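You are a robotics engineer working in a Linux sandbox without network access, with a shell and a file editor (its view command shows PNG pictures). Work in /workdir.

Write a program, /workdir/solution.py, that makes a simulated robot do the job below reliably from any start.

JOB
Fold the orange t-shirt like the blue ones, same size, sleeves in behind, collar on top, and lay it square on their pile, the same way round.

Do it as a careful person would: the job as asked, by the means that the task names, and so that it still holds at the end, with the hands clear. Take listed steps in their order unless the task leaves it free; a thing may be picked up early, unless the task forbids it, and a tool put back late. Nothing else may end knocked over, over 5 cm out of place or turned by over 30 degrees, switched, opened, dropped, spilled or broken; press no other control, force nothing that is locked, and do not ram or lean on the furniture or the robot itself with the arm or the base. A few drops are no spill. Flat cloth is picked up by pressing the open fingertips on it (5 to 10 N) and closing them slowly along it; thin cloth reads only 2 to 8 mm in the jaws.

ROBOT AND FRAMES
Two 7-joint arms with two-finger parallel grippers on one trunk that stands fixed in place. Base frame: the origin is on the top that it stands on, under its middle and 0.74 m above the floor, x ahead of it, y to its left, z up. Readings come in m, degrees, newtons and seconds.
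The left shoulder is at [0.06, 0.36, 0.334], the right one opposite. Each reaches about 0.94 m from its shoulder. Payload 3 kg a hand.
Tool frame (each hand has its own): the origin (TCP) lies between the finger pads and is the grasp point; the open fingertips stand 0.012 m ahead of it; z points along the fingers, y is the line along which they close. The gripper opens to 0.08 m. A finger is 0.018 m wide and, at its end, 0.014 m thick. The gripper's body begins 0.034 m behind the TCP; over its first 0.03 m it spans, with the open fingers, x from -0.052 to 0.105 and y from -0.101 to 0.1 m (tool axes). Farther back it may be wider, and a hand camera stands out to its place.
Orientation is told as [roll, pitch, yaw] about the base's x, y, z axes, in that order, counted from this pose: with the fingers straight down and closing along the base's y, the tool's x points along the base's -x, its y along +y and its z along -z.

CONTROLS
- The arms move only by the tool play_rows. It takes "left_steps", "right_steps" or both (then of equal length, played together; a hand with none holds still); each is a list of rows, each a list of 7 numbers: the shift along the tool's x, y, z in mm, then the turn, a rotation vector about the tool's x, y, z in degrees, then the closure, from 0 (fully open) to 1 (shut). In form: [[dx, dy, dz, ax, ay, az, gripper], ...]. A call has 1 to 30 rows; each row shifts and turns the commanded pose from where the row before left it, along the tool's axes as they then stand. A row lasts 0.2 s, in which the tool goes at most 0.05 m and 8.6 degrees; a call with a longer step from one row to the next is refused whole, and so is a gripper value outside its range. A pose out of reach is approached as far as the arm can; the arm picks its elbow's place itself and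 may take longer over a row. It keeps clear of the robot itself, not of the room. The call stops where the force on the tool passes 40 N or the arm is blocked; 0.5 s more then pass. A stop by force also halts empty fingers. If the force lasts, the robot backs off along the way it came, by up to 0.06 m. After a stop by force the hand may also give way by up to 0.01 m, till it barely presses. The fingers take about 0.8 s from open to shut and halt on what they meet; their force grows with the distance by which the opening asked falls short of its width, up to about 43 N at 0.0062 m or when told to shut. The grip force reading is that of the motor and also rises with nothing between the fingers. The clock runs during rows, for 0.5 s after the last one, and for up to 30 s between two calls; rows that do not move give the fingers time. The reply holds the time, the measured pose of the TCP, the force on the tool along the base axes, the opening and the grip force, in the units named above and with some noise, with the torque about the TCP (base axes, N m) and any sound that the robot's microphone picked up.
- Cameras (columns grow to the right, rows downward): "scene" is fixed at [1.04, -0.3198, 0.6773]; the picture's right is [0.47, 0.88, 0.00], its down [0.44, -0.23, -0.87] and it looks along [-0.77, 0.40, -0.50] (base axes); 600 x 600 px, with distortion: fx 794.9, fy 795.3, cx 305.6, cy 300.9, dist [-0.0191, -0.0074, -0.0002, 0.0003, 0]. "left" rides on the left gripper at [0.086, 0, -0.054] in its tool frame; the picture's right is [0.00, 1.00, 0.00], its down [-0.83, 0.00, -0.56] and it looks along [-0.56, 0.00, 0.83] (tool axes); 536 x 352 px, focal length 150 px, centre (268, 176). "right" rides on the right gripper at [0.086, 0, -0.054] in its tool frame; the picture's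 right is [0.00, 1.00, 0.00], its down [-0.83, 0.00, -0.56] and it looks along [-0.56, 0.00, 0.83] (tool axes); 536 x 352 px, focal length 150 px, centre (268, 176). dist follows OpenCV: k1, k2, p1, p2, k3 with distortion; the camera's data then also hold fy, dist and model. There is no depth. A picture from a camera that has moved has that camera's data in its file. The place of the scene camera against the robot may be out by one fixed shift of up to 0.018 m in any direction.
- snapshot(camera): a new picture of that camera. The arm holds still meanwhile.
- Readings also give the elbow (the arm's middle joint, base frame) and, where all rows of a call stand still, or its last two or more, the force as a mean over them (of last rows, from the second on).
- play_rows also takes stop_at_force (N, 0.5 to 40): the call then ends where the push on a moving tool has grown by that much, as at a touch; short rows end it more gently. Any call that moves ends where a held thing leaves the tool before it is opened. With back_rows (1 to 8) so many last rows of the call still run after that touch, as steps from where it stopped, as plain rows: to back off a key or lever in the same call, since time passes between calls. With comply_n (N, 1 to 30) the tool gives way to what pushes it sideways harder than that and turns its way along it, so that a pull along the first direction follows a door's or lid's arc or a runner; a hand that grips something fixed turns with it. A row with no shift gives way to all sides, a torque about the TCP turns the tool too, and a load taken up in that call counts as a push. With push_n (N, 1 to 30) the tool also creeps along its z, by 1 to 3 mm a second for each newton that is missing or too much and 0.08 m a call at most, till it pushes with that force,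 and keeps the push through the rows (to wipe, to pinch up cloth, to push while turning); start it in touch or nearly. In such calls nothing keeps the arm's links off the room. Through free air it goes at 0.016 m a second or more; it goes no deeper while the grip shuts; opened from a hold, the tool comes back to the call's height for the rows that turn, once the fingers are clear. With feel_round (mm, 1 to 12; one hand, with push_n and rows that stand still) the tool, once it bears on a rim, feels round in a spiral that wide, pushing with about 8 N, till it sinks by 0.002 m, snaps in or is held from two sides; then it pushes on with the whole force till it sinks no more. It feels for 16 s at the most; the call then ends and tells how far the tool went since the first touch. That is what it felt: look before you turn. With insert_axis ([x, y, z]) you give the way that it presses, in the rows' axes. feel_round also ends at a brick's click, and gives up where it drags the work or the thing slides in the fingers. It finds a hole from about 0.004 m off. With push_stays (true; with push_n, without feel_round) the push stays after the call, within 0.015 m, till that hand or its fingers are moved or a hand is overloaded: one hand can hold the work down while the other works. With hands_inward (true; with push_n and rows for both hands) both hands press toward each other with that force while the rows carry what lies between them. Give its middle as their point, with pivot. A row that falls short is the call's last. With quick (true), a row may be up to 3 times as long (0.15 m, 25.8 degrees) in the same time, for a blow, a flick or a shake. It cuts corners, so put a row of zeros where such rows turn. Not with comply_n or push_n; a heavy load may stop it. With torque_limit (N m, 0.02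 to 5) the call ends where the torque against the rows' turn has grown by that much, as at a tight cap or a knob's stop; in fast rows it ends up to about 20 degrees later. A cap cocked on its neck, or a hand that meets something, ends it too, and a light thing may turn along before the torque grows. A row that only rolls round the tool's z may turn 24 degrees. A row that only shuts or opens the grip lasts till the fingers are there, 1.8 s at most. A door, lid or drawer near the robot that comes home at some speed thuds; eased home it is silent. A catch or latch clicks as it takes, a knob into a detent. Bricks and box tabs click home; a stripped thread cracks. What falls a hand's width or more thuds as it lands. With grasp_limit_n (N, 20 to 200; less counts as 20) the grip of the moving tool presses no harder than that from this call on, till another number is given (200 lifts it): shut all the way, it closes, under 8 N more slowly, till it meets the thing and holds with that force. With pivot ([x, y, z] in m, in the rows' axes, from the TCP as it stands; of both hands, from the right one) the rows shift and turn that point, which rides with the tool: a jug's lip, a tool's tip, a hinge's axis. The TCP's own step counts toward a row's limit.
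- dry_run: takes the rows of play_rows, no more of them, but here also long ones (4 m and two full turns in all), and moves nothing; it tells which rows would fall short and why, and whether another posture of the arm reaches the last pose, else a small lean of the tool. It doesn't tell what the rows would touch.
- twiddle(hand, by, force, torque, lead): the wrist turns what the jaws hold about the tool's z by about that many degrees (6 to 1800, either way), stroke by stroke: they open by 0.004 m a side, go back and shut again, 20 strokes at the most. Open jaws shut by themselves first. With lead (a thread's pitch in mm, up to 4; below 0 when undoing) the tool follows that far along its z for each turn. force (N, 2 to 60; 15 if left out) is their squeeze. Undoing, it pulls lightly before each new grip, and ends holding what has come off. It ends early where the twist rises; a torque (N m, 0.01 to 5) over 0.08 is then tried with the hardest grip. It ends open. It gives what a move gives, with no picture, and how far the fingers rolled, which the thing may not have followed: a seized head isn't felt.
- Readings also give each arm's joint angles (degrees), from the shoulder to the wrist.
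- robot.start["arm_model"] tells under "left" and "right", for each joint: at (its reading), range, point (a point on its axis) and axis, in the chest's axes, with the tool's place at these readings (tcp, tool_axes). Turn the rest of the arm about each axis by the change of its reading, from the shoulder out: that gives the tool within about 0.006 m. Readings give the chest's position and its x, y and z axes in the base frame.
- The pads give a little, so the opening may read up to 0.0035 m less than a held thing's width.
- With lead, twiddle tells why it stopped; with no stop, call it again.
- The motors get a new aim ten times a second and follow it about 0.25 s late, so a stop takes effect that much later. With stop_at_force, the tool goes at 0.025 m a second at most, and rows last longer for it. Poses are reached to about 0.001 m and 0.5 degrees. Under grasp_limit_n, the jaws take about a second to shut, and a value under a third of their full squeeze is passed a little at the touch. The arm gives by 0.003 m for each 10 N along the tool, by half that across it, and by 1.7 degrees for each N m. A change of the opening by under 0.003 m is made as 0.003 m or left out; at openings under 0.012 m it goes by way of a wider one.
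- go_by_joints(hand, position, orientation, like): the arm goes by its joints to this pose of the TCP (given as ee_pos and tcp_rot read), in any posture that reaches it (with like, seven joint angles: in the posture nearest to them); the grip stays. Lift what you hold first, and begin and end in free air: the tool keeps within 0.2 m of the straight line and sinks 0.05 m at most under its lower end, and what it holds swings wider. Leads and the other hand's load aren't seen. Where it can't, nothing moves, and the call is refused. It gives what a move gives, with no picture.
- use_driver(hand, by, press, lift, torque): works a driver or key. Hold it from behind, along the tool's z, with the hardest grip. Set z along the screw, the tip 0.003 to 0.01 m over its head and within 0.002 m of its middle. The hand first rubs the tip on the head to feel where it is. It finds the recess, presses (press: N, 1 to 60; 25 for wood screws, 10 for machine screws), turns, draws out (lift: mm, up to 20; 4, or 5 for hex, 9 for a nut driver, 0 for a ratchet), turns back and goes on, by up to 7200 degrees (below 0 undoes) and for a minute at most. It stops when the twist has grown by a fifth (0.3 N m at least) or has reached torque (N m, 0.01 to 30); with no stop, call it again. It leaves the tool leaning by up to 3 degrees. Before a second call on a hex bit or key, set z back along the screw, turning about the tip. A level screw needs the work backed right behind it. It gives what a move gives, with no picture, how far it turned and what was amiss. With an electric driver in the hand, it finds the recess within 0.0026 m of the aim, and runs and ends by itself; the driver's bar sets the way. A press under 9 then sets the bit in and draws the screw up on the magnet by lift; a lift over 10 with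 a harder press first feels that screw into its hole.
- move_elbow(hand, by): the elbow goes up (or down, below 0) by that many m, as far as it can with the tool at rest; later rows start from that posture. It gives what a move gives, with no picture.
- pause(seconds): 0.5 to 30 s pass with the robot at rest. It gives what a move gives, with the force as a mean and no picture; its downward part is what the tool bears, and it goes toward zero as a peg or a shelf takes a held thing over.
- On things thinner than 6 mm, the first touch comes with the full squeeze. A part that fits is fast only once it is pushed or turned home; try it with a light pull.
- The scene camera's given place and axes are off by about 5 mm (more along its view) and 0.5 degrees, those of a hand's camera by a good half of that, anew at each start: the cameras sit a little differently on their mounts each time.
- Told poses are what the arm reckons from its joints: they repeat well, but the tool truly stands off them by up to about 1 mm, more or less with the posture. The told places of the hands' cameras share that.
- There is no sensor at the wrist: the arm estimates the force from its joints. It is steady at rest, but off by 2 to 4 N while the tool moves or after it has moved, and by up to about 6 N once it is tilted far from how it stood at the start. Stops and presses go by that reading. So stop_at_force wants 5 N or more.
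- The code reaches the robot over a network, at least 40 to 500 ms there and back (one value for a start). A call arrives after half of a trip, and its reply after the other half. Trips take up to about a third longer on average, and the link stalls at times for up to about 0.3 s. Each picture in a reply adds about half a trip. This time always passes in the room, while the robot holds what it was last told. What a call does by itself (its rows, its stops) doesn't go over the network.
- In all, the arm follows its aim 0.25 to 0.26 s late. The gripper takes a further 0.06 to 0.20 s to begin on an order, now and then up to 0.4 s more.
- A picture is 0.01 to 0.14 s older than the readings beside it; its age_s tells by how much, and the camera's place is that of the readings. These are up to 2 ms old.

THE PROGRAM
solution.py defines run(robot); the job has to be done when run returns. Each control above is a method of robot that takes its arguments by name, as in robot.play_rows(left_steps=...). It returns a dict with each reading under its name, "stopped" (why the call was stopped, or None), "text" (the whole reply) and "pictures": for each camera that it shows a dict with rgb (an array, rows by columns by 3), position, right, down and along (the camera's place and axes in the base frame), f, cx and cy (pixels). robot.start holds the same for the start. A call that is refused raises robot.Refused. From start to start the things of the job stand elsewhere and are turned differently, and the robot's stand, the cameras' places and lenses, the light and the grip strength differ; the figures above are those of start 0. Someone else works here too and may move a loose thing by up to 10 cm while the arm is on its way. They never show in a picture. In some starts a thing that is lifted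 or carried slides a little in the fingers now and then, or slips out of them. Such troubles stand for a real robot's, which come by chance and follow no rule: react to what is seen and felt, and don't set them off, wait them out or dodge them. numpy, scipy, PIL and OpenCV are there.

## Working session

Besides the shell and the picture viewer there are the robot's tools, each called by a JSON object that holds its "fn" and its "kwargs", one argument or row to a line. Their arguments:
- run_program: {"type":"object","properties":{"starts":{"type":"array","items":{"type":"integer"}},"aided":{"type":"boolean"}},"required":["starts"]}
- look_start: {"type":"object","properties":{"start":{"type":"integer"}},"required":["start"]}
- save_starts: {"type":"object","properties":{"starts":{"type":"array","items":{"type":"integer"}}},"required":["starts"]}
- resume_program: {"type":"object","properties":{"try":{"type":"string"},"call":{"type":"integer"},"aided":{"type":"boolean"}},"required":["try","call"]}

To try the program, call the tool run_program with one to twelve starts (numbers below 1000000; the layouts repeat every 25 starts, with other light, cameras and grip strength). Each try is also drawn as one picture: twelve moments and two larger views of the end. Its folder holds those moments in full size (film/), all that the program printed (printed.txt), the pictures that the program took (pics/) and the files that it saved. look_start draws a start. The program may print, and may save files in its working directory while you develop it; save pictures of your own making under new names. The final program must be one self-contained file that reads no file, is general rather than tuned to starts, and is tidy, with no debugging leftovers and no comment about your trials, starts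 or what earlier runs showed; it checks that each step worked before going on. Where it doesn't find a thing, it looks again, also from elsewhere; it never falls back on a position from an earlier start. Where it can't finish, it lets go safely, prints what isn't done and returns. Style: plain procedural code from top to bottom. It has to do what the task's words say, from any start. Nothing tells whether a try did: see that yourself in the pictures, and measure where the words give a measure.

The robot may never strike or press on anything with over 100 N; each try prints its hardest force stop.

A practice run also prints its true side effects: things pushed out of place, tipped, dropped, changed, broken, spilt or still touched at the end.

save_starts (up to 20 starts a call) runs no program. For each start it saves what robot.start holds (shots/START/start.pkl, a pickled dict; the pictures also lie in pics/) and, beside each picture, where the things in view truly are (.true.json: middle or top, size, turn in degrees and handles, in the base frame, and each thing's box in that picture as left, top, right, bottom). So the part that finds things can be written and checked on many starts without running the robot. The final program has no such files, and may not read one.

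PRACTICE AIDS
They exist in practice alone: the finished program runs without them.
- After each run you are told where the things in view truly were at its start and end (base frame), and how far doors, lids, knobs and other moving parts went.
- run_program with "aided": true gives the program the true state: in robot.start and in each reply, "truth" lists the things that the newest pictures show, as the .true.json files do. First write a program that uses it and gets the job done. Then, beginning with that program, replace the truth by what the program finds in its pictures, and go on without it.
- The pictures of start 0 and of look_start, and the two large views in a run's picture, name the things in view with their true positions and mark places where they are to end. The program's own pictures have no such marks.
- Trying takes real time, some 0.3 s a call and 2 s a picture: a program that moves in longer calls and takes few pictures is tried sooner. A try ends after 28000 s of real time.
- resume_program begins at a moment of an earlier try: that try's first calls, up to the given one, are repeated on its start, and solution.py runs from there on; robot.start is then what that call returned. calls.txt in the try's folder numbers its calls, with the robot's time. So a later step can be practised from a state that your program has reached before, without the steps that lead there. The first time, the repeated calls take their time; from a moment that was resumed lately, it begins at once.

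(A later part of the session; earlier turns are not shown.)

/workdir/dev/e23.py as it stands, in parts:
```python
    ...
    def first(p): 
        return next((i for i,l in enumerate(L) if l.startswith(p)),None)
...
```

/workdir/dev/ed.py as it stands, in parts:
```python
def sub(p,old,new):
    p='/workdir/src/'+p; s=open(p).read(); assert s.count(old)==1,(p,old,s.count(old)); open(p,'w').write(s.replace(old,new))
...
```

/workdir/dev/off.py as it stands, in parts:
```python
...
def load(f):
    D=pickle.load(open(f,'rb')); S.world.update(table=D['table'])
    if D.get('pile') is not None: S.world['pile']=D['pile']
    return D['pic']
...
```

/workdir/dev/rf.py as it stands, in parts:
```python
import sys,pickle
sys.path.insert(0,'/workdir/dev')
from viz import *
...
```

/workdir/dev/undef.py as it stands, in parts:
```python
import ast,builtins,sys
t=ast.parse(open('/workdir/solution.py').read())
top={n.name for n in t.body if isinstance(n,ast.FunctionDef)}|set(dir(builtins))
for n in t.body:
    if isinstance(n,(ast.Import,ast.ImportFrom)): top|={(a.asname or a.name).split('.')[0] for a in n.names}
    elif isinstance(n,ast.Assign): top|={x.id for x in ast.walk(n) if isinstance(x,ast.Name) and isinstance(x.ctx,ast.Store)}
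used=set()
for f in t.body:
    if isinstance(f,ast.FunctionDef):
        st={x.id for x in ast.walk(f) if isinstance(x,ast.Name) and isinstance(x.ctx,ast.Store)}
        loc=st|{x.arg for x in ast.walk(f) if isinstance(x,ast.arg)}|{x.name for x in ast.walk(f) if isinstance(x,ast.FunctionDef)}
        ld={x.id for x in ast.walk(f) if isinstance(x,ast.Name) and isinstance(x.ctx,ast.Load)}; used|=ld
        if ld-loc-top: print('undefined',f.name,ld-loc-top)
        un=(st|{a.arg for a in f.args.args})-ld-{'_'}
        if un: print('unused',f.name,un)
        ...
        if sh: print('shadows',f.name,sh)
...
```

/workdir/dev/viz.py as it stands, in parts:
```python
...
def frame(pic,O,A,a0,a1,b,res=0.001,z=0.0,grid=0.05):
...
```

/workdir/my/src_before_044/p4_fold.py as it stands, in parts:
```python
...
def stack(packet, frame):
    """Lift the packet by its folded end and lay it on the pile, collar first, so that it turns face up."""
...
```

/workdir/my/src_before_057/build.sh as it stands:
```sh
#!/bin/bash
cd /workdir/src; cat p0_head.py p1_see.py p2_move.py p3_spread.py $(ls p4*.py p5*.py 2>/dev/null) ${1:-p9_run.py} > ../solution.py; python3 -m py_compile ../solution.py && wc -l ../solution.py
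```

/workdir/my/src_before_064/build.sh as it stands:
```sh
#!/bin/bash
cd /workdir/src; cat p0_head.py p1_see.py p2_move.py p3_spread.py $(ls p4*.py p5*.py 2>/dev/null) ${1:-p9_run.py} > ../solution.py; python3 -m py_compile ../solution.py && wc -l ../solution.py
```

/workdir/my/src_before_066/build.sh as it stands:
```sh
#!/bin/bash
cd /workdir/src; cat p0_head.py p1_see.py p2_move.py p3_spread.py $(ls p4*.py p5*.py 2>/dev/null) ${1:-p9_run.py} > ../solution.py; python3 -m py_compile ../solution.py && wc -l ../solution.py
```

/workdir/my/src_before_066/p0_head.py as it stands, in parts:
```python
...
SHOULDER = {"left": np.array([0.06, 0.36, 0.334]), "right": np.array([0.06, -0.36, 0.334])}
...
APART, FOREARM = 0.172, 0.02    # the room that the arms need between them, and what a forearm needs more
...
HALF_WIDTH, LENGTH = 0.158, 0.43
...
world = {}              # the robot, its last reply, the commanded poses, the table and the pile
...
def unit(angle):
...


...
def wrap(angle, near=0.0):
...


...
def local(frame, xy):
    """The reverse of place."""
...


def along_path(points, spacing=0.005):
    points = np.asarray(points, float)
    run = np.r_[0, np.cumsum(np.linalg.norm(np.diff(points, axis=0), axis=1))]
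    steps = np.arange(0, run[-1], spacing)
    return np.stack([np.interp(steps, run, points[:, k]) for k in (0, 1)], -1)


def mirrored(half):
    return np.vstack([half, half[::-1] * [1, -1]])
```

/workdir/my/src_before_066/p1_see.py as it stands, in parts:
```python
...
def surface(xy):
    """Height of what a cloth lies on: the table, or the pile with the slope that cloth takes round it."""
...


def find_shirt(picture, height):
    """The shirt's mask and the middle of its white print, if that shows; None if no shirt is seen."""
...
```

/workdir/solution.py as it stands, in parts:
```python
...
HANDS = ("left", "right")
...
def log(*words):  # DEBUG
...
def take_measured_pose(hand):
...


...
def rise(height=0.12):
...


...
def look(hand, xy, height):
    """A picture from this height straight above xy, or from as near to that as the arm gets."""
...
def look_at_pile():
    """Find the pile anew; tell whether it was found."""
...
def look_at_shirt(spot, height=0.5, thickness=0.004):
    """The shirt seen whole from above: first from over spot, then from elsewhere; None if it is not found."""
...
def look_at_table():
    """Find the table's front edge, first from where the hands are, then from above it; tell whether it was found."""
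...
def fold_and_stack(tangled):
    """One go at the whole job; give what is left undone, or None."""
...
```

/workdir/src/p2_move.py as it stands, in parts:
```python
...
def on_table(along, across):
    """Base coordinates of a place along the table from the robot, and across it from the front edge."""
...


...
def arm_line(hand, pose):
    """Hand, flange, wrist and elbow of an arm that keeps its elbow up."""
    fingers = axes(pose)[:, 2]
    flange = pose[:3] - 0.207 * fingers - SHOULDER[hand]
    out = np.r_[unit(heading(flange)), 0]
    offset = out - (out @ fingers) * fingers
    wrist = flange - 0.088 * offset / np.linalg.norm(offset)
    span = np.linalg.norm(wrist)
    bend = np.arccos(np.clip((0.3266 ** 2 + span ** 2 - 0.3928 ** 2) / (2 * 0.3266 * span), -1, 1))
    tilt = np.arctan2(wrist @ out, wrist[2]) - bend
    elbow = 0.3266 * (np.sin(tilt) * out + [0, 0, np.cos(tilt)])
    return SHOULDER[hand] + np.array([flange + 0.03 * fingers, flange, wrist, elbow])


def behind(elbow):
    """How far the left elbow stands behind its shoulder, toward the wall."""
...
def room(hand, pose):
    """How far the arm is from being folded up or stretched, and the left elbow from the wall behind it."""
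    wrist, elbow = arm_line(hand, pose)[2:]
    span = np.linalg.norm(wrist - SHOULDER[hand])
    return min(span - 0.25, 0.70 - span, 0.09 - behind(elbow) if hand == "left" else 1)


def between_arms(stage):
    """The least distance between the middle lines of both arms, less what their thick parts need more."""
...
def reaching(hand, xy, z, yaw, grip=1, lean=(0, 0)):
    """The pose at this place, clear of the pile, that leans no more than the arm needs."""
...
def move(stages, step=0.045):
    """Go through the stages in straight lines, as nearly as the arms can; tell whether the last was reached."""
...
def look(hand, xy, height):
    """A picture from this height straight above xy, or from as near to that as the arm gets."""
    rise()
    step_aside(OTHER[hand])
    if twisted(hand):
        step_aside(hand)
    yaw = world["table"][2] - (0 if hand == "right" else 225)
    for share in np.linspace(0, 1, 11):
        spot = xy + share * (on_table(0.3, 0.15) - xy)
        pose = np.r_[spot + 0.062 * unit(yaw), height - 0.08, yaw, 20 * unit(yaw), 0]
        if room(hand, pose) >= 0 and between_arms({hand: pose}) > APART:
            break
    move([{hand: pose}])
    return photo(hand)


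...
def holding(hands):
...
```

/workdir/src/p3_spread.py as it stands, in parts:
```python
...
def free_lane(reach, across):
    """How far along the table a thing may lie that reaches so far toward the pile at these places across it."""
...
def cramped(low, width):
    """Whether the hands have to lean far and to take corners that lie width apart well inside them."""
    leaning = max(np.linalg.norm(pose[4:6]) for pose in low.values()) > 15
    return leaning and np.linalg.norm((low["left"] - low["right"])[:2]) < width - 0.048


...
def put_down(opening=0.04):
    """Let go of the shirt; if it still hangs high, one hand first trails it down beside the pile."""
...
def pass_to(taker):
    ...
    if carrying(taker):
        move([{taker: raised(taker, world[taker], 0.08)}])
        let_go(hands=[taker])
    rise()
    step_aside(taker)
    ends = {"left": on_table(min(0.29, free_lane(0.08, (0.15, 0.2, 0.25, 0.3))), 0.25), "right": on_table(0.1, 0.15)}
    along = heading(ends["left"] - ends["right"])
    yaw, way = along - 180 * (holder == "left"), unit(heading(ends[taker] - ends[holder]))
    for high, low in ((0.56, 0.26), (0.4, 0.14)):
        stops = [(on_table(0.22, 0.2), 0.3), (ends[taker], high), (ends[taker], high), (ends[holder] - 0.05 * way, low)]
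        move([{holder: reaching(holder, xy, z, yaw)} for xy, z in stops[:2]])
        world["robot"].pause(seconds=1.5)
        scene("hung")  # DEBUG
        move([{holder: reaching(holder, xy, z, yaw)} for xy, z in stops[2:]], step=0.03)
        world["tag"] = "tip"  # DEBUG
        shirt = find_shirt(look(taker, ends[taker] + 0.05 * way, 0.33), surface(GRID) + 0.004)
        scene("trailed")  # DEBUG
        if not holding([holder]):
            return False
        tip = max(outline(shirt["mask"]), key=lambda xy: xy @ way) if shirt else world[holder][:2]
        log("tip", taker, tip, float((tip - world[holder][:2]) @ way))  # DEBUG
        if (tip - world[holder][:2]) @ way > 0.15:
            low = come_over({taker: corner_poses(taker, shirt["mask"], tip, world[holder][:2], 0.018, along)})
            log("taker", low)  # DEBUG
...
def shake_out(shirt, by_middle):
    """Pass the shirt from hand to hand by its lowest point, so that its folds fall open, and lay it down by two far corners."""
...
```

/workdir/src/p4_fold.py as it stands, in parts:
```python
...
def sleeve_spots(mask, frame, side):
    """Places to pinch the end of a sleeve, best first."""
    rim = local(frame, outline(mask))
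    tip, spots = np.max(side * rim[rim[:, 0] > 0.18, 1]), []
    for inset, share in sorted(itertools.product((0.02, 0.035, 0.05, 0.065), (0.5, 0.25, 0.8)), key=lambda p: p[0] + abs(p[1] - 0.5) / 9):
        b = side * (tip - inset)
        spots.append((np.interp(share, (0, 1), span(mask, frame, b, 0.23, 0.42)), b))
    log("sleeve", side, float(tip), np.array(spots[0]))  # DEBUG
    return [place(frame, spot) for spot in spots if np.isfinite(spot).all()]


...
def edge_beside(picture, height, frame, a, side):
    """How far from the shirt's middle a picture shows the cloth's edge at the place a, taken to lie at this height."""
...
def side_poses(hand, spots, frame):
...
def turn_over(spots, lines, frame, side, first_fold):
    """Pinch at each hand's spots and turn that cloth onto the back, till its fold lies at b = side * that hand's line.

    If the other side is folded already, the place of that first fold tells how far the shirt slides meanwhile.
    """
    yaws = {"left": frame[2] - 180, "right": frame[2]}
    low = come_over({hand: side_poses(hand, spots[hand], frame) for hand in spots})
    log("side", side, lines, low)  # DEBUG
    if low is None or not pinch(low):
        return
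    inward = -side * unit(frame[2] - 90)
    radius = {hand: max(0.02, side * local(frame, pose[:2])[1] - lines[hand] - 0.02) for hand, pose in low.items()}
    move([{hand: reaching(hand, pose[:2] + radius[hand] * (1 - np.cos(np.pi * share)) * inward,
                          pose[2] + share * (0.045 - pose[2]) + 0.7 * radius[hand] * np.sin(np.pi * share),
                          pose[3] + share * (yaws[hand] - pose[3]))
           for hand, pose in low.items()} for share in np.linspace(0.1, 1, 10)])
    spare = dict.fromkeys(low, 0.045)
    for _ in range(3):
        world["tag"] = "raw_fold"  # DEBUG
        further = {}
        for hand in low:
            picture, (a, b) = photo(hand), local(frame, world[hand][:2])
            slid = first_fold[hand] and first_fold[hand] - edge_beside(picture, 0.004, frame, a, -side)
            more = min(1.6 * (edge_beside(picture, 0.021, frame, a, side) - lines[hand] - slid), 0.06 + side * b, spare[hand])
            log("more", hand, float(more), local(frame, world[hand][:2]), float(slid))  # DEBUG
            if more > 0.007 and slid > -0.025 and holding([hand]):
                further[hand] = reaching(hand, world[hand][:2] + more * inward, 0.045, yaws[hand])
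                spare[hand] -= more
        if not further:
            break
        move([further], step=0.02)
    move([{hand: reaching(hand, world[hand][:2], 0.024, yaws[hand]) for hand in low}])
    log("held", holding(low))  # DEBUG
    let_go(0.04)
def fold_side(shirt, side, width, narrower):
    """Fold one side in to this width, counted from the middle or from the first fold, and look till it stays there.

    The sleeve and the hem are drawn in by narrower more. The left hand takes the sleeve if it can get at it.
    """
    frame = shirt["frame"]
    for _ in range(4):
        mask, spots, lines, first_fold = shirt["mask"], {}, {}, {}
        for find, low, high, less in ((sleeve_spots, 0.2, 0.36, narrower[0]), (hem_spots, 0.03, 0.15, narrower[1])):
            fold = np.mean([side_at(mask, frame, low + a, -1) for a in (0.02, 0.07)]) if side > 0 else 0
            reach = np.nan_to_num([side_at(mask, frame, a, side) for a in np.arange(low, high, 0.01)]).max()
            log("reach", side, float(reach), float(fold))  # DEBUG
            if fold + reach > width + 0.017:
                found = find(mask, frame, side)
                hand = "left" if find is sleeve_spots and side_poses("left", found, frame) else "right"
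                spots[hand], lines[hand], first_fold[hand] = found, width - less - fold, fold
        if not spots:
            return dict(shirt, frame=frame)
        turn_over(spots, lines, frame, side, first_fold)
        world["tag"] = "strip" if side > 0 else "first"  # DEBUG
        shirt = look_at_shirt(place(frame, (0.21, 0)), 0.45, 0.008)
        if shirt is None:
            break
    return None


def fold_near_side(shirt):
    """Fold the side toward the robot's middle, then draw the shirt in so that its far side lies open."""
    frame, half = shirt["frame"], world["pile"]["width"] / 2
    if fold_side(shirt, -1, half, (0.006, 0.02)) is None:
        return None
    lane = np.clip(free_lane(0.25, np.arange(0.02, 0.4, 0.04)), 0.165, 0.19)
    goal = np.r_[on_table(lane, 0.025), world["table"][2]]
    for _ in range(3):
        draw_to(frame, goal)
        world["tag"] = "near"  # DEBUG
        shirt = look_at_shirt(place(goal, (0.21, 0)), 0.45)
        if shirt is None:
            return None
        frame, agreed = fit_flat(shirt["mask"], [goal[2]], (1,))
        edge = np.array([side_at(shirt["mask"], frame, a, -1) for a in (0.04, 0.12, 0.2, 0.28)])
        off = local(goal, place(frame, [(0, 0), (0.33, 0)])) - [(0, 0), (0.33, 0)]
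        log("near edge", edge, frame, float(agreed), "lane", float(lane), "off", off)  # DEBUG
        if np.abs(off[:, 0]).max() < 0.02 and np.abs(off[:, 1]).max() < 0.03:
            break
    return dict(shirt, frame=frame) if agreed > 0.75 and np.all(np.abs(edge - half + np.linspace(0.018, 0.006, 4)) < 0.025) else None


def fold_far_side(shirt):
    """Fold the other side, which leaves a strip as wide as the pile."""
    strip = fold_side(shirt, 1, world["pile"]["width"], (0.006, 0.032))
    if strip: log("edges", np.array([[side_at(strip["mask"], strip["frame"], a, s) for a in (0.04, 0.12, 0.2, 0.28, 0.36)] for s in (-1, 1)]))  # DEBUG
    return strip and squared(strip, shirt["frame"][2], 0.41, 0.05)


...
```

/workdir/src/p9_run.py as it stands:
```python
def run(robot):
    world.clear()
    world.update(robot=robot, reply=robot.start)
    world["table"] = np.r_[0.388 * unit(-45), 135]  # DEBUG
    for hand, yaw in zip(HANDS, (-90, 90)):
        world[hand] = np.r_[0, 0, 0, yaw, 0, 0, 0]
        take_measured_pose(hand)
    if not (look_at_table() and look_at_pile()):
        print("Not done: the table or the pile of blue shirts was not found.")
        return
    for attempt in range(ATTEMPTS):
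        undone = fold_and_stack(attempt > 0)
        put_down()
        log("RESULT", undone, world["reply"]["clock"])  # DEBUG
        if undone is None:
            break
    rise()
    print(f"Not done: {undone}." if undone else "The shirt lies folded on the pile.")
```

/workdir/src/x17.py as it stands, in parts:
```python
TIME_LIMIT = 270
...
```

```bash
cd /workdir && cp -r src my/src_before_069 && cat > /tmp/e.py <<'E'
import sys; sys.path.insert(0,'/workdir/dev')
from ed import *
f='/workdir/src/p4_fold.py'
sub(f,'''    """Places to pinch the end of a sleeve, best first."""''','''    """Places to pinch the end of a sleeve, best first; nearer to the body its end would trail behind."""''')
sub(f,'''    for inset, share in sorted(itertools.product((0.02, 0.035, 0.05, 0.065), (0.5, 0.25, 0.8)), key=lambda p: p[0] + abs(p[1] - 0.5) / 9):
''','''    insets = [0.02] + [inset for inset in (0.035, 0.05, 0.065) if tip - inset > HALF_WIDTH + 0.02]
    for inset, share in sorted(itertools.product(insets, (0.5, 0.25, 0.8)), key=lambda p: p[0] + abs(p[1] - 0.5) / 9):
''')
sub(f,'''    If the other side is folded already, the place of that first fold tells how far the shirt slides meanwhile.
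''','''    If the other side is folded already, the place of that first fold tells how far the shirt slides meanwhile.
    A sleeve that is turned by itself goes further in and toward the collar, which draws the side seam along.
''')
sub(f,'''    inward = -side * unit(frame[2] - 90)
    radius = {hand: max(0.02, side * local(frame, pose[:2])[1] - lines[hand] - 0.02) for hand, pose in low.items()}
    move([{hand: reaching(hand, pose[:2] + radius[hand] * (1 - np.cos(np.pi * share)) * inward,
''','''    inward, radius, ahead = -side * unit(frame[2] - 90), {}, np.zeros(2)
    for hand, pose in low.items():
        a, b = local(frame, pose[:2])
        if len(low) == 1 and a > 0.2 and side * b > HALF_WIDTH:
            lines, ahead = {hand: lines[hand] - 0.012}, np.clip(0.32 - a, 0, 0.03) * unit(frame[2])
        radius[hand] = max(0.02, side * b - lines[hand] - 0.02)
    move([{hand: reaching(hand, pose[:2] + radius[hand] * (1 - np.cos(np.pi * share)) * inward + share * ahead,
''')
sub(f,'''            slid = first_fold[hand] and first_fold[hand] - edge_beside(picture, 0.004, frame, a, -side)
''','''            slid = first_fold[hand] and max(-0.008, first_fold[hand] - edge_beside(picture, 0.004, frame, a, -side))
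''')
sub(f,"if more > 0.007 and slid > -0.025 and holding([hand]):","if more > 0.007 and holding([hand]):")
f='/workdir/src/p3_spread.py'
sub(f,'''    """Whether the hands have to lean far and to take corners that lie width apart well inside them."""
    leaning = max(np.linalg.norm(pose[4:6]) for pose in low.values()) > 15
    return leaning and np.linalg.norm((low["left"] - low["right"])[:2]) < width - 0.048
''','''    """Whether the hands have to take corners that lie width apart too far inside them; leaning hands grip worse."""
    leaning = max(np.linalg.norm(pose[4:6]) for pose in low.values()) > 15
    return width - np.linalg.norm((low["left"] - low["right"])[:2]) > (0.048 if leaning else 0.057)
''')
sub(f,"((0.56, 0.26), (0.4, 0.14))","((0.56, 0.26), (0.32, 0.1))")
f='/workdir/src/p2_move.py'
sub(f,'''    for share in np.linspace(0, 1, 11):
        spot = xy + share * (on_table(0.3, 0.15) - xy)
        pose = np.r_[spot + 0.062 * unit(yaw), height - 0.08, yaw, 20 * unit(yaw), 0]
        if room(hand, pose) >= 0 and between_arms({hand: pose}) > APART:
            break
    move([{hand: pose}])
''','''    poses = [np.r_[spot + 0.062 * unit(yaw), height - 0.08, yaw, 20 * unit(yaw), 0]
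             for spot in np.linspace(xy, on_table(0.3, 0.15), 11)]
    move([{hand: max(poses, key=lambda pose: min(0, room(hand, pose), between_arms({hand: pose}) - APART))}])
''')
f='/workdir/src/p9_run.py'
sub(f,"        if undone is None:\n","        if undone is None or world[\"reply\"][\"clock\"] > TIME_LIMIT - 600:\n")
E
python3 /tmp/e.py; cat > /tmp/t.py <<'E'
import sys,pickle,glob; sys.path.insert(0,'/workdir')
import os; os.chdir('/tmp')
import numpy as np, solution as S
D=pickle.load(open(glob.glob('/workdir/runs/068_start100/v038*')[0],'rb'))
S.world.update(table=D['table'],pile=D['pile'])
for z,lean in ((0.26,(5,6)),(0.1,(11,14))):
  S.world['right']=np.r_[0.228,-0.144,z,75,lean,1]; S.world['left']=np.r_[0.7,0.47,0.33,-90,0,0,0]
  e=S.on_table(min(0.29,S.free_lane(0.08,(0.15,0.2,0.25,0.3))),0.25); xy=e+0.05*S.unit(75); yaw=-90
  print(e)
  for spot in np.linspace(xy,S.on_table(0.3,0.15),11):
    p=np.r_[spot+0.062*S.unit(yaw),0.25,yaw,20*S.unit(yaw),0]; print(p[:2].round(3),round(S.room('left',p),3),round(S.between_arms({'left':p}),3))
E
src/build.sh && python3 /tmp/t.py
```

```text
1303 ../solution.py
[0.28849957 0.0933381 ]
[0.301 0.08 ] 0.089 0.144
[0.309 0.07 ] 0.101 0.139
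[0.317 0.06 ] 0.113 0.134
[0.325 0.05 ] 0.125 0.131
[0.333 0.041] 0.137 0.128
[0.341 0.031] 0.148 0.127
[0.349 0.021] 0.159 0.127
[0.357 0.011] 0.17 0.121
[0.365 0.001] 0.181 0.116
[ 0.373 -0.008] 0.192 0.112
[ 0.38  -0.018] 0.202 0.108
[0.28849957 0.0933381 ]
[0.301 0.08 ] 0.089 0.168
[0.309 0.07 ] 0.101 0.163
[0.317 0.06 ] 0.113 0.16
[0.325 0.05 ] 0.125 0.157
[0.333 0.041] 0.137 0.155
[0.341 0.031] 0.148 0.154
[0.349 0.021] 0.159 0.155
[0.357 0.011] 0.17 0.156
[0.365 0.001] 0.181 0.158
[ 0.373 -0.008] 0.192 0.161
[ 0.38  -0.018] 0.202 0.165Traceback (most recent call last):
  File "/tmp/e.py", line 4, in <module>
    sub(f,'''    """Places to pinch the end of a sleeve, best first."""''','''    """Places to pinch the end of a sleeve, best first; nearer to the body its end would trail behind."""''')
    ~~~^^^^^^^^^^^^^^^^^^^^^^^^^^^^^^^^^^^^^^^^^^^^^^^^^^^^^^^^^^^^^^^^^^^^^^^^^^^^^^^^^^^^^^^^^^^^^^^^^^^^^^^^^^^^^^^^^^^^^^^^^^^^^^^^^^^^^^^^^^^^^^^^^^^^^^^^^^^^^^^^^^^^^^^^^^^^^^^^^^^^
  File "/workdir/dev/ed.py", line 2, in sub
    p='/workdir/src/'+p; s=open(p).read(); assert s.count(old)==1,(p,old,s.count(old)); open(p,'w').write(s.replace(old,new))
                           ~~~~^^^
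FileNotFoundError: [Errno 2] No such file or directory: '/workdir/src//workdir/src/p4_fold.py'
```

```bash
cd /workdir && sed -i "s#f='/workdir/src/#f='#" /tmp/e.py && cat >> /tmp/e.py <<'E'
sub('p3_spread.py',"look(taker, ends[taker] + 0.05 * way, 0.33)","look(taker, ends[taker] + 0.08 * way, 0.33)")
E
python3 /tmp/e.py && cat > src/x17.py <<'E'
TIME_LIMIT = 290
class Enough(Exception):
    pass
_pass_to = pass_to
def pass_to(taker):
    if world.get("forced") and world["reply"]["clock"] > 430:
        raise Enough
    return _pass_to(taker)
def run(robot):
    world.clear()
    world.update(robot=robot, reply=robot.start)
    world["table"] = np.r_[0.388 * unit(-45), 135]  # DEBUG
    for hand, yaw in zip(HANDS, (-90, 90)):
        world[hand] = np.r_[0, 0, 0, yaw, 0, 0, 0]
        take_measured_pose(hand)
    look_at_table() and look_at_pile()
    undone = fold_and_stack(False)
    put_down()
    rise()
    log("RESULT", undone, world["reply"]["clock"])
    if undone is None and world["reply"]["clock"] < 385:
        world["tag"] = "spread"
        world["forced"] = True
        shirt = look_at_shirt(on_table(0.29, 0.23))
        try:
            log("RESULT shake", shake_out(shirt, True), world["reply"]["clock"])
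        except Enough:
            log("RESULT shake stopped", world["reply"]["clock"])
E
src/build.sh && python3 dev/undef.py; src/build.sh x17.py; sed -n '/^def turn_over/,/^def fold_side/p' solution.py
```

```text
1306 ../solution.py
shadows along_path {'run'}
shadows arm_line {'span'}
shadows room {'span'}
unused top {'mirrored'}
1316 ../solution.py
def turn_over(spots, lines, frame, side, first_fold):
    """Pinch at each hand's spots and turn that cloth onto the back, till its fold lies at b = side * that hand's line.

    If the other side is folded already, the place of that first fold tells how far the shirt slides meanwhile.
    A sleeve that is turned by itself goes further in and toward the collar, which draws the side seam along.
    """
    yaws = {"left": frame[2] - 180, "right": frame[2]}
    low = come_over({hand: side_poses(hand, spots[hand], frame) for hand in spots})
    log("side", side, lines, low)  # DEBUG
    if low is None or not pinch(low):
        return
    inward, radius, ahead = -side * unit(frame[2] - 90), {}, np.zeros(2)
    for hand, pose in low.items():
        a, b = local(frame, pose[:2])
        if len(low) == 1 and a > 0.2 and side * b > HALF_WIDTH:
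            lines, ahead = {hand: lines[hand] - 0.012}, np.clip(0.32 - a, 0, 0.03) * unit(frame[2])
        radius[hand] = max(0.02, side * b - lines[hand] - 0.02)
    move([{hand: reaching(hand, pose[:2] + radius[hand] * (1 - np.cos(np.pi * share)) * inward + share * ahead,
                          pose[2] + share * (0.045 - pose[2]) + 0.7 * radius[hand] * np.sin(np.pi * share),
                          pose[3] + share * (yaws[hand] - pose[3]))
           for hand, pose in low.items()} for share in np.linspace(0.1, 1, 10)])
    spare = dict.fromkeys(low, 0.045)
    for _ in range(3):
        world["tag"] = "raw_fold"  # DEBUG
        further = {}
        for hand in low:
            picture, (a, b) = photo(hand), local(frame, world[hand][:2])
            slid = first_fold[hand] and max(-0.008, first_fold[hand] - edge_beside(picture, 0.004, frame, a, -side))
            more = min(1.6 * (edge_beside(picture, 0.021, frame, a, side) - lines[hand] - slid), 0.06 + side * b, spare[hand])
            log("more", hand, float(more), local(frame, world[hand][:2]), float(slid))  # DEBUG
            if more > 0.007 and holding([hand]):
                further[hand] = reaching(hand, world[hand][:2] + more * inward, 0.045, yaws[hand])
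                spare[hand] -= more
        if not further:
            break
        move([further], step=0.02)
    move([{hand: reaching(hand, world[hand][:2], 0.024, yaws[hand]) for hand in low}])
    log("held", holding(low))  # DEBUG
    let_go(0.04)


def fold_side(shirt, side, width, narrower):
```

```bash
cd /workdir && cat > /tmp/t.py <<'E'
import sys,pickle,glob,re,ast; sys.path.insert(0,'/workdir')
import os; os.chdir('/tmp')
import numpy as np, solution as S
S.log=lambda *a:None
for d in sorted(glob.glob('/workdir/runs/06[358]_start*')):
    L=open(d+'/log.txt').read().split('\n'); frame=None; last=None; far=False
    for l in L:
        if l.startswith('photo'): last=int(l.split()[1])
        if l.startswith('near edge'): frame=np.array(ast.literal_eval(re.findall(r'\[.*?\]',l)[1]))
        if l.startswith('RESULT'): break
        if l.startswith('side 1'):
            D=pickle.load(open(glob.glob(d+'/v%03d*'%last)[0],'rb')); S.world.update(table=D['table'],pile=D['pile'])
            sh=S.find_shirt(D['pic'],S.surface(S.GRID)+0.004)
            found=S.sleeve_spots(sh['mask'],frame,1)
            out=[]
            for h in S.HANDS:
                p=S.side_poses(h,found,frame)
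                out.append('%s %s yaw %d lean %d z %.3f'%(h[0],S.local(frame,p[0][:2]).round(3),S.wrap(p[0][3]-frame[2]+180*(h=='left')),np.linalg.norm(p[0][4:6]),p[0][2]) if p else h[0]+' none')
            print(d[-12:],'L',int(d.split('start')[-1])%25,last,S.local(frame,found[0]).round(3),*out,sep=' | ')
E
python3 /tmp/t.py
```

```text
/063_start50 | L | 0 | 24 | [0.265 0.181] | l [0.247 0.181] yaw -70 lean 0 z 0.013 | r [0.247 0.181] yaw -70 lean 0 z 0.013
/063_start51 | L | 1 | 36 | [0.305 0.155] | l [0.305 0.155] yaw 0 lean 20 z 0.016 | r [0.305 0.155] yaw 0 lean 0 z 0.014
/063_start57 | L | 7 | 19 | [0.291 0.228] | l [0.291 0.228] yaw 0 lean 0 z 0.013 | r [0.291 0.228] yaw 0 lean 0 z 0.013
/063_start58 | L | 8 | 19 | [0.296 0.208] | l [0.296 0.208] yaw 0 lean 10 z 0.057 | r [0.296 0.208] yaw 0 lean 0 z 0.056
/063_start61 | L | 11 | 19 | [0.307 0.223] | l [0.301 0.178] yaw -45 lean 20 z 0.016 | r [0.307 0.223] yaw 0 lean 0 z 0.013
/063_start67 | L | 17 | 19 | [0.304 0.225] | l [0.304 0.225] yaw 0 lean 0 z 0.014 | r [0.304 0.225] yaw 0 lean 0 z 0.014
/063_start68 | L | 18 | 20 | [0.324 0.228] | l none | r [0.324 0.228] yaw 0 lean 0 z 0.013
/063_start68 | L | 18 | 22 | [0.293 0.194] | l none | r [0.319 0.194] yaw 0 lean 0 z 0.013
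/063_start71 | L | 21 | 36 | [0.315 0.208] | l none | r [0.315 0.208] yaw 0 lean 0 z 0.013
/063_start71 | L | 21 | 38 | [0.306 0.198] | l none | r [0.306 0.198] yaw 20 lean 0 z 0.013
/063_start72 | L | 22 | 19 | [0.305 0.222] | l none | r [0.305 0.222] yaw 20 lean 0 z 0.013
/063_start72 | L | 22 | 21 | [0.294 0.201] | l none | r [0.294 0.186] yaw 20 lean 0 z 0.013
/063_start74 | L | 24 | 18 | [0.305 0.182] | l [0.305 0.182] yaw 0 lean 10 z 0.015 | r [0.305 0.182] yaw 0 lean 0 z 0.013
/065_start75 | L | 0 | 21 | [0.292 0.152] | l [0.261 0.152] yaw -45 lean 10 z 0.015 | r [0.261 0.152] yaw -45 lean 0 z 0.013
/065_start77 | L | 2 | 21 | [0.301 0.212] | l [0.301 0.212] yaw -20 lean 10 z 0.015 | r [0.301 0.212] yaw 0 lean 0 z 0.013
/065_start78 | L | 3 | 18 | [0.276 0.232] | l [0.276 0.232] yaw 0 lean 0 z 0.013 | r [0.276 0.232] yaw 0 lean 0 z 0.013
/065_start79 | L | 4 | 20 | [0.3   0.235] | l [0.287 0.235] yaw 0 lean 0 z 0.013 | r [0.3   0.235] yaw 0 lean 0 z 0.014
/065_start80 | L | 5 | 20 | [0.305 0.217] | l [0.305 0.217] yaw 0 lean 10 z 0.015 | r [0.305 0.217] yaw 0 lean 0 z 0.013
/065_start81 | L | 6 | 20 | [0.304 0.173] | l [0.304 0.173] yaw -20 lean 10 z 0.015 | r [0.304 0.173] yaw 0 lean 0 z 0.014
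/065_start82 | L | 7 | 38 | [0.327 0.184] | l [0.327 0.184] yaw 0 lean 20 z 0.016 | r [0.327 0.184] yaw 0 lean 0 z 0.013
/065_start83 | L | 8 | 21 | [0.283 0.211] | l [0.283 0.211] yaw 0 lean 10 z 0.057 | r [0.283 0.211] yaw 0 lean 0 z 0.056
/065_start84 | L | 9 | 20 | [0.314 0.225] | l [0.314 0.225] yaw -20 lean 20 z 0.016 | r [0.314 0.225] yaw 0 lean 0 z 0.013
/065_start85 | L | 10 | 23 | [0.319 0.23 ] | l [0.319 0.23 ] yaw 0 lean 10 z 0.015 | r [0.319 0.23 ] yaw 0 lean 0 z 0.014
/065_start86 | L | 11 | 20 | [0.304 0.205] | l [0.266 0.19 ] yaw -70 lean 0 z 0.013 | r [0.327 0.205] yaw 0 lean 0 z 0.013
068_start100 | L | 0 | 21 | [0.298 0.207] | l [0.298 0.207] yaw -20 lean 10 z 0.057 | r [0.298 0.207] yaw -20 lean 0 z 0.056
068_start101 | L | 1 | 19 | [0.313 0.233] | l [0.336 0.188] yaw 20 lean 20 z 0.016 | r [0.313 0.233] yaw 0 lean 0 z 0.013
068_start103 | L | 3 | 21 | [0.294 0.226] | l [0.285 0.211] yaw 0 lean 10 z 0.015 | r [0.294 0.226] yaw 0 lean 0 z 0.013
068_start121 | L | 21 | 22 | [0.311 0.21 ] | l none | r [0.311 0.21 ] yaw 0 lean 0 z 0.013
068_start121 | L | 21 | 25 | [0.283 0.187] | l none | r [0.303 0.187] yaw 20 lean 0 z 0.013
068_start121 | L | 21 | 27 | [0.284 0.14 ] | l [0.261 0.14 ] yaw -45 lean 10 z 0.015 | r [0.284 0.14 ] yaw 20 lean 0 z 0.013
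068_start125 | L | 0 | 27 | [0.256 0.184] | l none | r none
068_start126 | L | 1 | 25 | [0.302 0.221] | l [0.328 0.206] yaw 0 lean 20 z 0.016 | r [0.302 0.221] yaw 0 lean 0 z 0.013
068_start151 | L | 1 | 22 | [0.302 0.224] | l [0.271 0.179] yaw 20 lean 0 z 0.014 | r [0.302 0.224] yaw 0 lean 0 z 0.013
/068_start93 | L | 18 | 22 | [0.317 0.233] | l none | r [0.317 0.233] yaw 0 lean 0 z 0.013
/068_start93 | L | 18 | 24 | [0.283 0.196] | l [0.258 0.181] yaw -90 lean 0 z 0.013 | r [0.312 0.196] yaw 0 lean 0 z 0.013
/068_start96 | L | 21 | 26 | [0.307 0.215] | l none | r [0.317 0.215] yaw 20 lean 0 z 0.013
/068_start96 | L | 21 | 29 | [0.28  0.181] | l none | r [0.311 0.181] yaw 0 lean 0 z 0.013
/068_start96 | L | 21 | 31 | [0.286 0.147] | l [0.286 0.147] yaw -70 lean 20 z 0.016 | r [0.312 0.147] yaw 0 lean 0 z 0.013
/068_start97 | L | 22 | 19 | [0.301 0.229] | l none | r [0.301 0.229] yaw 20 lean 0 z 0.013
/068_start97 | L | 22 | 21 | [0.29  0.213] | l none | r [0.296 0.198] yaw 20 lean 0 z 0.013
/068_start98 | L | 23 | 21 | [0.297 0.229] | l [0.297 0.229] yaw 0 lean 10 z 0.015 | r [0.297 0.229] yaw 0 lean 0 z 0.013
```

```bash
cd /workdir && cat > /tmp/e.py <<'E'
import sys; sys.path.insert(0,'/workdir/dev')
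from ed import *
f='p4_fold.py'
sub(f,'''    The sleeve and the hem are drawn in by narrower more. The left hand takes the sleeve if it can get at it.
''','''    The hem and the sleeve are drawn in by narrower more. The right hand takes the hem and the left one the sleeve;
    if the left can't get at it, the right comes back for it.
''')
sub(f,"((sleeve_spots, 0.2, 0.36, narrower[0]), (hem_spots, 0.03, 0.15, narrower[1]))","((hem_spots, 0.03, 0.15, narrower[0]), (sleeve_spots, 0.2, 0.36, narrower[1]))")
sub(f,'''                hand = "left" if find is sleeve_spots and side_poses("left", found, frame) else "right"
                spots[hand], lines[hand], first_fold[hand] = found, width - less - fold, fold
''','''                hand = "left" if spots or (find is sleeve_spots and side < 0) else "right"
                if side_poses(hand, found, frame):
                    spots[hand], lines[hand], first_fold[hand] = found, width - less - fold, fold
                unfolded = True
''')
sub(f,"mask, spots, lines, first_fold = shirt[\"mask\"], {}, {}, {}","mask, spots, lines, first_fold, unfolded = shirt[\"mask\"], {}, {}, {}, False")
sub(f,'''        if not spots:
            return dict(shirt, frame=frame)
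''','''        if not spots:
            return None if unfolded else dict(shirt, frame=frame)
''')
sub(f,"(0.006, 0.02))","(0.02, 0.006))")
sub(f,"(0.006, 0.032))","(0.032, 0.006))")
sub('p0_head.py','''

def mirrored(half):
    return np.vstack([half, half[::-1] * [1, -1]])
''','')
sub('p0_head.py','''    run = np.r_[0, np.cumsum(np.linalg.norm(np.diff(points, axis=0), axis=1))]
    steps = np.arange(0, run[-1], spacing)
    return np.stack([np.interp(steps, run, points[:, k]) for k in (0, 1)], -1)''','''    gone = np.r_[0, np.cumsum(np.linalg.norm(np.diff(points, axis=0), axis=1))]
    steps = np.arange(0, gone[-1], spacing)
    return np.stack([np.interp(steps, gone, points[:, k]) for k in (0, 1)], -1)''')
sub('p2_move.py','''    span = np.linalg.norm(wrist)
    bend = np.arccos(np.clip((0.3266 ** 2 + span ** 2 - 0.3928 ** 2) / (2 * 0.3266 * span), -1, 1))''','''    reach = np.linalg.norm(wrist)
    bend = np.arccos(np.clip((0.3266 ** 2 + reach ** 2 - 0.3928 ** 2) / (2 * 0.3266 * reach), -1, 1))''')
sub('p2_move.py','''    span = np.linalg.norm(wrist - SHOULDER[hand])
    return min(span - 0.25, 0.70 - span,''','''    reach = np.linalg.norm(wrist - SHOULDER[hand])
    return min(reach - 0.25, 0.70 - reach,''')
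E
python3 /tmp/e.py; src/build.sh && python3 dev/undef.py; sed -n '/^def fold_side/,/^def fold_near/p' solution.py; ls dev; grep -n "fake\|Fake" -l dev/*.py
```

```text
1305 ../solution.py
unused top set()
def fold_side(shirt, side, width, narrower):
    """Fold one side in to this width, counted from the middle or from the first fold, and look till it stays there.

    The hem and the sleeve are drawn in by narrower more. The right hand takes the hem and the left one the sleeve;
    if the left can't get at it, the right comes back for it.
    """
    frame = shirt["frame"]
    for _ in range(4):
        mask, spots, lines, first_fold, unfolded = shirt["mask"], {}, {}, {}, False
        for find, low, high, less in ((hem_spots, 0.03, 0.15, narrower[0]), (sleeve_spots, 0.2, 0.36, narrower[1])):
            fold = np.mean([side_at(mask, frame, low + a, -1) for a in (0.02, 0.07)]) if side > 0 else 0
            reach = np.nan_to_num([side_at(mask, frame, a, side) for a in np.arange(low, high, 0.01)]).max()
            log("reach", side, float(reach), float(fold))  # DEBUG
            if fold + reach > width + 0.017:
                found = find(mask, frame, side)
                hand = "left" if spots or (find is sleeve_spots and side < 0) else "right"
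                if side_poses(hand, found, frame):
                    spots[hand], lines[hand], first_fold[hand] = found, width - less - fold, fold
                unfolded = True
        if not spots:
            return None if unfolded else dict(shirt, frame=frame)
        turn_over(spots, lines, frame, side, first_fold)
        world["tag"] = "strip" if side > 0 else "first"  # DEBUG
        shirt = look_at_shirt(place(frame, (0.21, 0)), 0.45, 0.008)
        if shirt is None:
            break
    return None


def fold_near_side(shirt):
ab.py
brief.sh
close.py
col.py
dodge.py
e1.py
e10.py
e11.py
e12.py
e13.py
e14.py
e15.py
e16.py
e17.py
e18.py
e19.py
e2.py
e20.py
e21.py
e22.py
e23.py
e24.py
e25.py
e3.py
e4.py
e5.py
e6.py
e7.py
e8.py
e9.py
ed.py
elb.sh
firstlift.py
fr.py
ik.py
jh.py
layouts.py
lays.py
lib0.py
lib1.py
mk.py
mv.sh
off.py
place.py
prot.py
rf.py
rs.py
seq.py
sheet.py
show.py
slip.py
sum.py
tw.py
undef.py
viz.py
x9.sh
```

```bash
cd /workdir && cat > /tmp/e.py <<'E'
import sys; sys.path.insert(0,'/workdir/dev')
from ed import *
f='p4_fold.py'
sub(f,'''                found = find(mask, frame, side)
                hand = "left" if spots or (find is sleeve_spots and side < 0) else "right"
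                if side_poses(hand, found, frame):
                    spots[hand], lines[hand], first_fold[hand] = found, width - less - fold, fold
                unfolded = True
''','''                found, unfolded = find(mask, frame, side), True
                for hand in HANDS if find is sleeve_spots and side < 0 else HANDS[::-1]:
                    if hand not in spots and (hand == "right" or find is sleeve_spots) and side_poses(hand, found, frame):
                        spots[hand], lines[hand], first_fold[hand] = found, width - less - fold, fold
                        break
''')
E
python3 /tmp/e.py; src/build.sh; cat > /tmp/t.py <<'E'
import sys,pickle,glob,re,ast; sys.path.insert(0,'/workdir')
import os; os.chdir('/tmp')
import numpy as np, solution as S
S.log=lambda *a:print('   ',*[np.round(x,3) if isinstance(x,(float,np.ndarray)) else x for x in a][:5]) if a[0] in('more',) else None
for d in sorted(glob.glob('/workdir/runs/068_start*')):
    L=open(d+'/log.txt').read().split('\n'); frame=None; last=None
    for l in L:
        if l.startswith('photo'): last=int(l.split()[1])
        if l.startswith('near edge'): frame=np.array(ast.literal_eval(re.findall(r'\[.*?\]',l)[1]))
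        if l.startswith('near half'): frame=np.array(ast.literal_eval(re.findall(r'\[.*?\]',l)[0]))
        if l.startswith('RESULT'): break
        if l.startswith('side '):
            side=int(l.split()[1])
            D=pickle.load(open(glob.glob(d+'/v%03d*'%last)[0],'rb')); S.world.update(table=D['table'],pile=D['pile'])
            sh=S.find_shirt(D['pic'],S.surface(S.GRID)+0.004); sh['frame']=frame
            S.look_at_shirt=lambda *a:None
            def come(o):
                low={h:p[0] for h,p in o.items()}; S.world.update(low); print(d[-8:],side,last,{h:S.local(frame,p[:2]).round(3).tolist() for h,p in low.items()},end=' -> '); return low
            S.come_over=come; S.pinch=lambda l:True; S.holding=lambda h:False; S.let_go=lambda *a:print({h:S.local(frame,S.world[h][:2]).round(3).tolist() for h in S.world['u']})
            def mv(st,step=0): S.world.update(st[-1]); S.world['u']=list(st[-1])
            S.move=mv; S.photo=lambda h:D['pic']; S.log=lambda *a:None
            w=D['pile']['width']
            S.fold_side(sh,side,w if side>0 else w/2,(0.032,0.006) if side>0 else (0.02,0.006))
E
python3 /tmp/t.py
```

```text
1305 ../solution.py
start100 -1 15 {'right': [0.029, -0.126], 'left': [0.3, -0.184]} -> {'right': [0.029, -0.059], 'left': [0.3, -0.03]}
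start100 1 21 {'right': [0.026, 0.151], 'left': [0.298, 0.207]} -> {'right': [0.026, 0.033], 'left': [0.298, 0.015]}
start101 -1 15 {'right': [0.025, -0.144], 'left': [0.319, -0.211]} -> {'right': [0.025, -0.04], 'left': [0.319, -0.0]}
start101 1 19 {'right': [0.027, 0.148], 'left': [0.336, 0.188]} -> {'right': [0.027, 0.04], 'left': [0.336, 0.031]}
start103 -1 15 {'right': [0.027, -0.131], 'left': [0.294, -0.217]} -> {'right': [0.027, -0.047], 'left': [0.294, 0.012]}
start103 1 21 {'right': [0.022, 0.151], 'left': [0.285, 0.211]} -> {'right': [0.022, 0.026], 'left': [0.285, 0.012]}
start121 -1 16 {'right': [0.026, -0.125], 'left': [0.288, -0.177]} -> {'right': [0.026, -0.059], 'left': [0.288, -0.035]}
start121 1 22 {'right': [0.024, 0.151]} -> {'right': [0.024, 0.04]}
start121 1 25 {'right': [0.303, 0.187]} -> {'right': [0.32, 0.027]}
start121 1 27 {'right': [0.284, 0.14]} -> {'right': [0.284, 0.098]}
start125 -1 20 {'right': [0.026, -0.127], 'left': [0.279, -0.169]} -> {'right': [0.026, -0.063], 'left': [0.279, -0.049]}
start125 1 27 {'right': [0.025, 0.15]} -> {'right': [0.025, 0.038]}
start126 -1 21 {'right': [0.024, -0.141], 'left': [0.312, -0.171]} -> {'right': [0.024, -0.044], 'left': [0.312, -0.042]}
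start126 1 25 {'right': [0.027, 0.136], 'left': [0.328, 0.206]} -> {'right': [0.027, 0.053], 'left': [0.328, 0.013]}
start151 -1 15 {'right': [0.03, -0.126], 'left': [0.299, -0.217]} -> {'right': [0.03, -0.06], 'left': [0.299, 0.004]}
start151 1 22 {'right': [0.026, 0.143], 'left': [0.271, 0.179]} -> {'right': [0.026, 0.026], 'left': [0.271, 0.042]}
_start93 -1 16 {'right': [0.032, -0.134], 'left': [0.321, -0.208]} -> {'right': [0.032, -0.05], 'left': [0.321, -0.004]}
_start93 1 22 {'right': [0.028, 0.149]} -> {'right': [0.028, 0.042]}
_start93 1 24 {'right': [0.312, 0.196]} -> {'right': [0.32, 0.012]}
_start96 -1 20 {'right': [0.033, -0.126], 'left': [0.288, -0.16]} -> {'right': [0.033, -0.059], 'left': [0.288, -0.053]}
_start96 1 26 {'right': [0.026, 0.147]} -> {'right': [0.026, 0.043]}
_start96 1 29 {'right': [0.311, 0.181]} -> {'right': [0.32, 0.033]}
_start96 1 31 {'right': [0.312, 0.147]} -> {'right': [0.312, 0.096]}
_start97 -1 15 {'right': [0.028, -0.143], 'left': [0.318, -0.212]} -> {'right': [0.028, -0.042], 'left': [0.318, -0.001]}
_start97 1 19 {'right': [0.026, 0.148]} -> {'right': [0.026, 0.035]}
_start97 1 21 {'right': [0.296, 0.198]} -> {'right': [0.32, 0.018]}
_start98 -1 15 {'right': [0.027, -0.128], 'left': [0.32, -0.208]} -> {'right': [0.027, -0.059], 'left': [0.32, -0.008]}
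_start98 1 21 {'right': [0.027, 0.151], 'left': [0.297, 0.229]} -> {'right': [0.027, 0.05], 'left': [0.297, 0.018]}
```

```bash
cd /workdir && cat > /tmp/e.py <<'E'
import sys; sys.path.insert(0,'/workdir/dev')
from ed import *
f='p4_fold.py'
sub(f,'''                for hand in HANDS if find is sleeve_spots and side < 0 else HANDS[::-1]:
                    if hand not in spots and (hand == "right" or find is sleeve_spots) and side_poses(hand, found, frame):
                        spots[hand], lines[hand], first_fold[hand] = found, width - less - fold, fold
                        break
''','''                hand = next((hand for hand in hands if hand not in spots and side_poses(hand, found, frame)), None)
                if hand:
                    spots[hand], lines[hand], first_fold[hand] = found, width - less - fold, fold
''')
sub(f,"        for find, low, high, less in ((hem_spots, 0.03, 0.15, narrower[0]), (sleeve_spots, 0.2, 0.36, narrower[1])):","        for (find, low, high, hands), less in zip(parts, narrower):")
sub(f,'''    frame = shirt["frame"]
    for _ in range(4):
''','''    frame = shirt["frame"]
    parts = (hem_spots, 0.03, 0.15, ["right"]), (sleeve_spots, 0.2, 0.36, HANDS if side < 0 else HANDS[::-1])
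    for _ in range(4):
''')
E
python3 /tmp/e.py; src/build.sh; python3 /tmp/t.py | md5sum; python3 /tmp/t.py | tail -8; python3 dev/undef.py; src/build.sh x17.py
```

```text
1305 ../solution.py
8feedb234e85903d7552709768affe92  -
_start96 1 26 {'right': [0.026, 0.147]} -> {'right': [0.026, 0.043]}
_start96 1 29 {'right': [0.311, 0.181]} -> {'right': [0.32, 0.033]}
_start96 1 31 {'right': [0.312, 0.147]} -> {'right': [0.312, 0.096]}
_start97 -1 15 {'right': [0.028, -0.143], 'left': [0.318, -0.212]} -> {'right': [0.028, -0.042], 'left': [0.318, -0.001]}
_start97 1 19 {'right': [0.026, 0.148]} -> {'right': [0.026, 0.035]}
_start97 1 21 {'right': [0.296, 0.198]} -> {'right': [0.32, 0.018]}
_start98 -1 15 {'right': [0.027, -0.128], 'left': [0.32, -0.208]} -> {'right': [0.027, -0.059], 'left': [0.32, -0.008]}
_start98 1 21 {'right': [0.027, 0.151], 'left': [0.297, 0.229]} -> {'right': [0.027, 0.05], 'left': [0.297, 0.018]}
unused top set()
1315 ../solution.py
```

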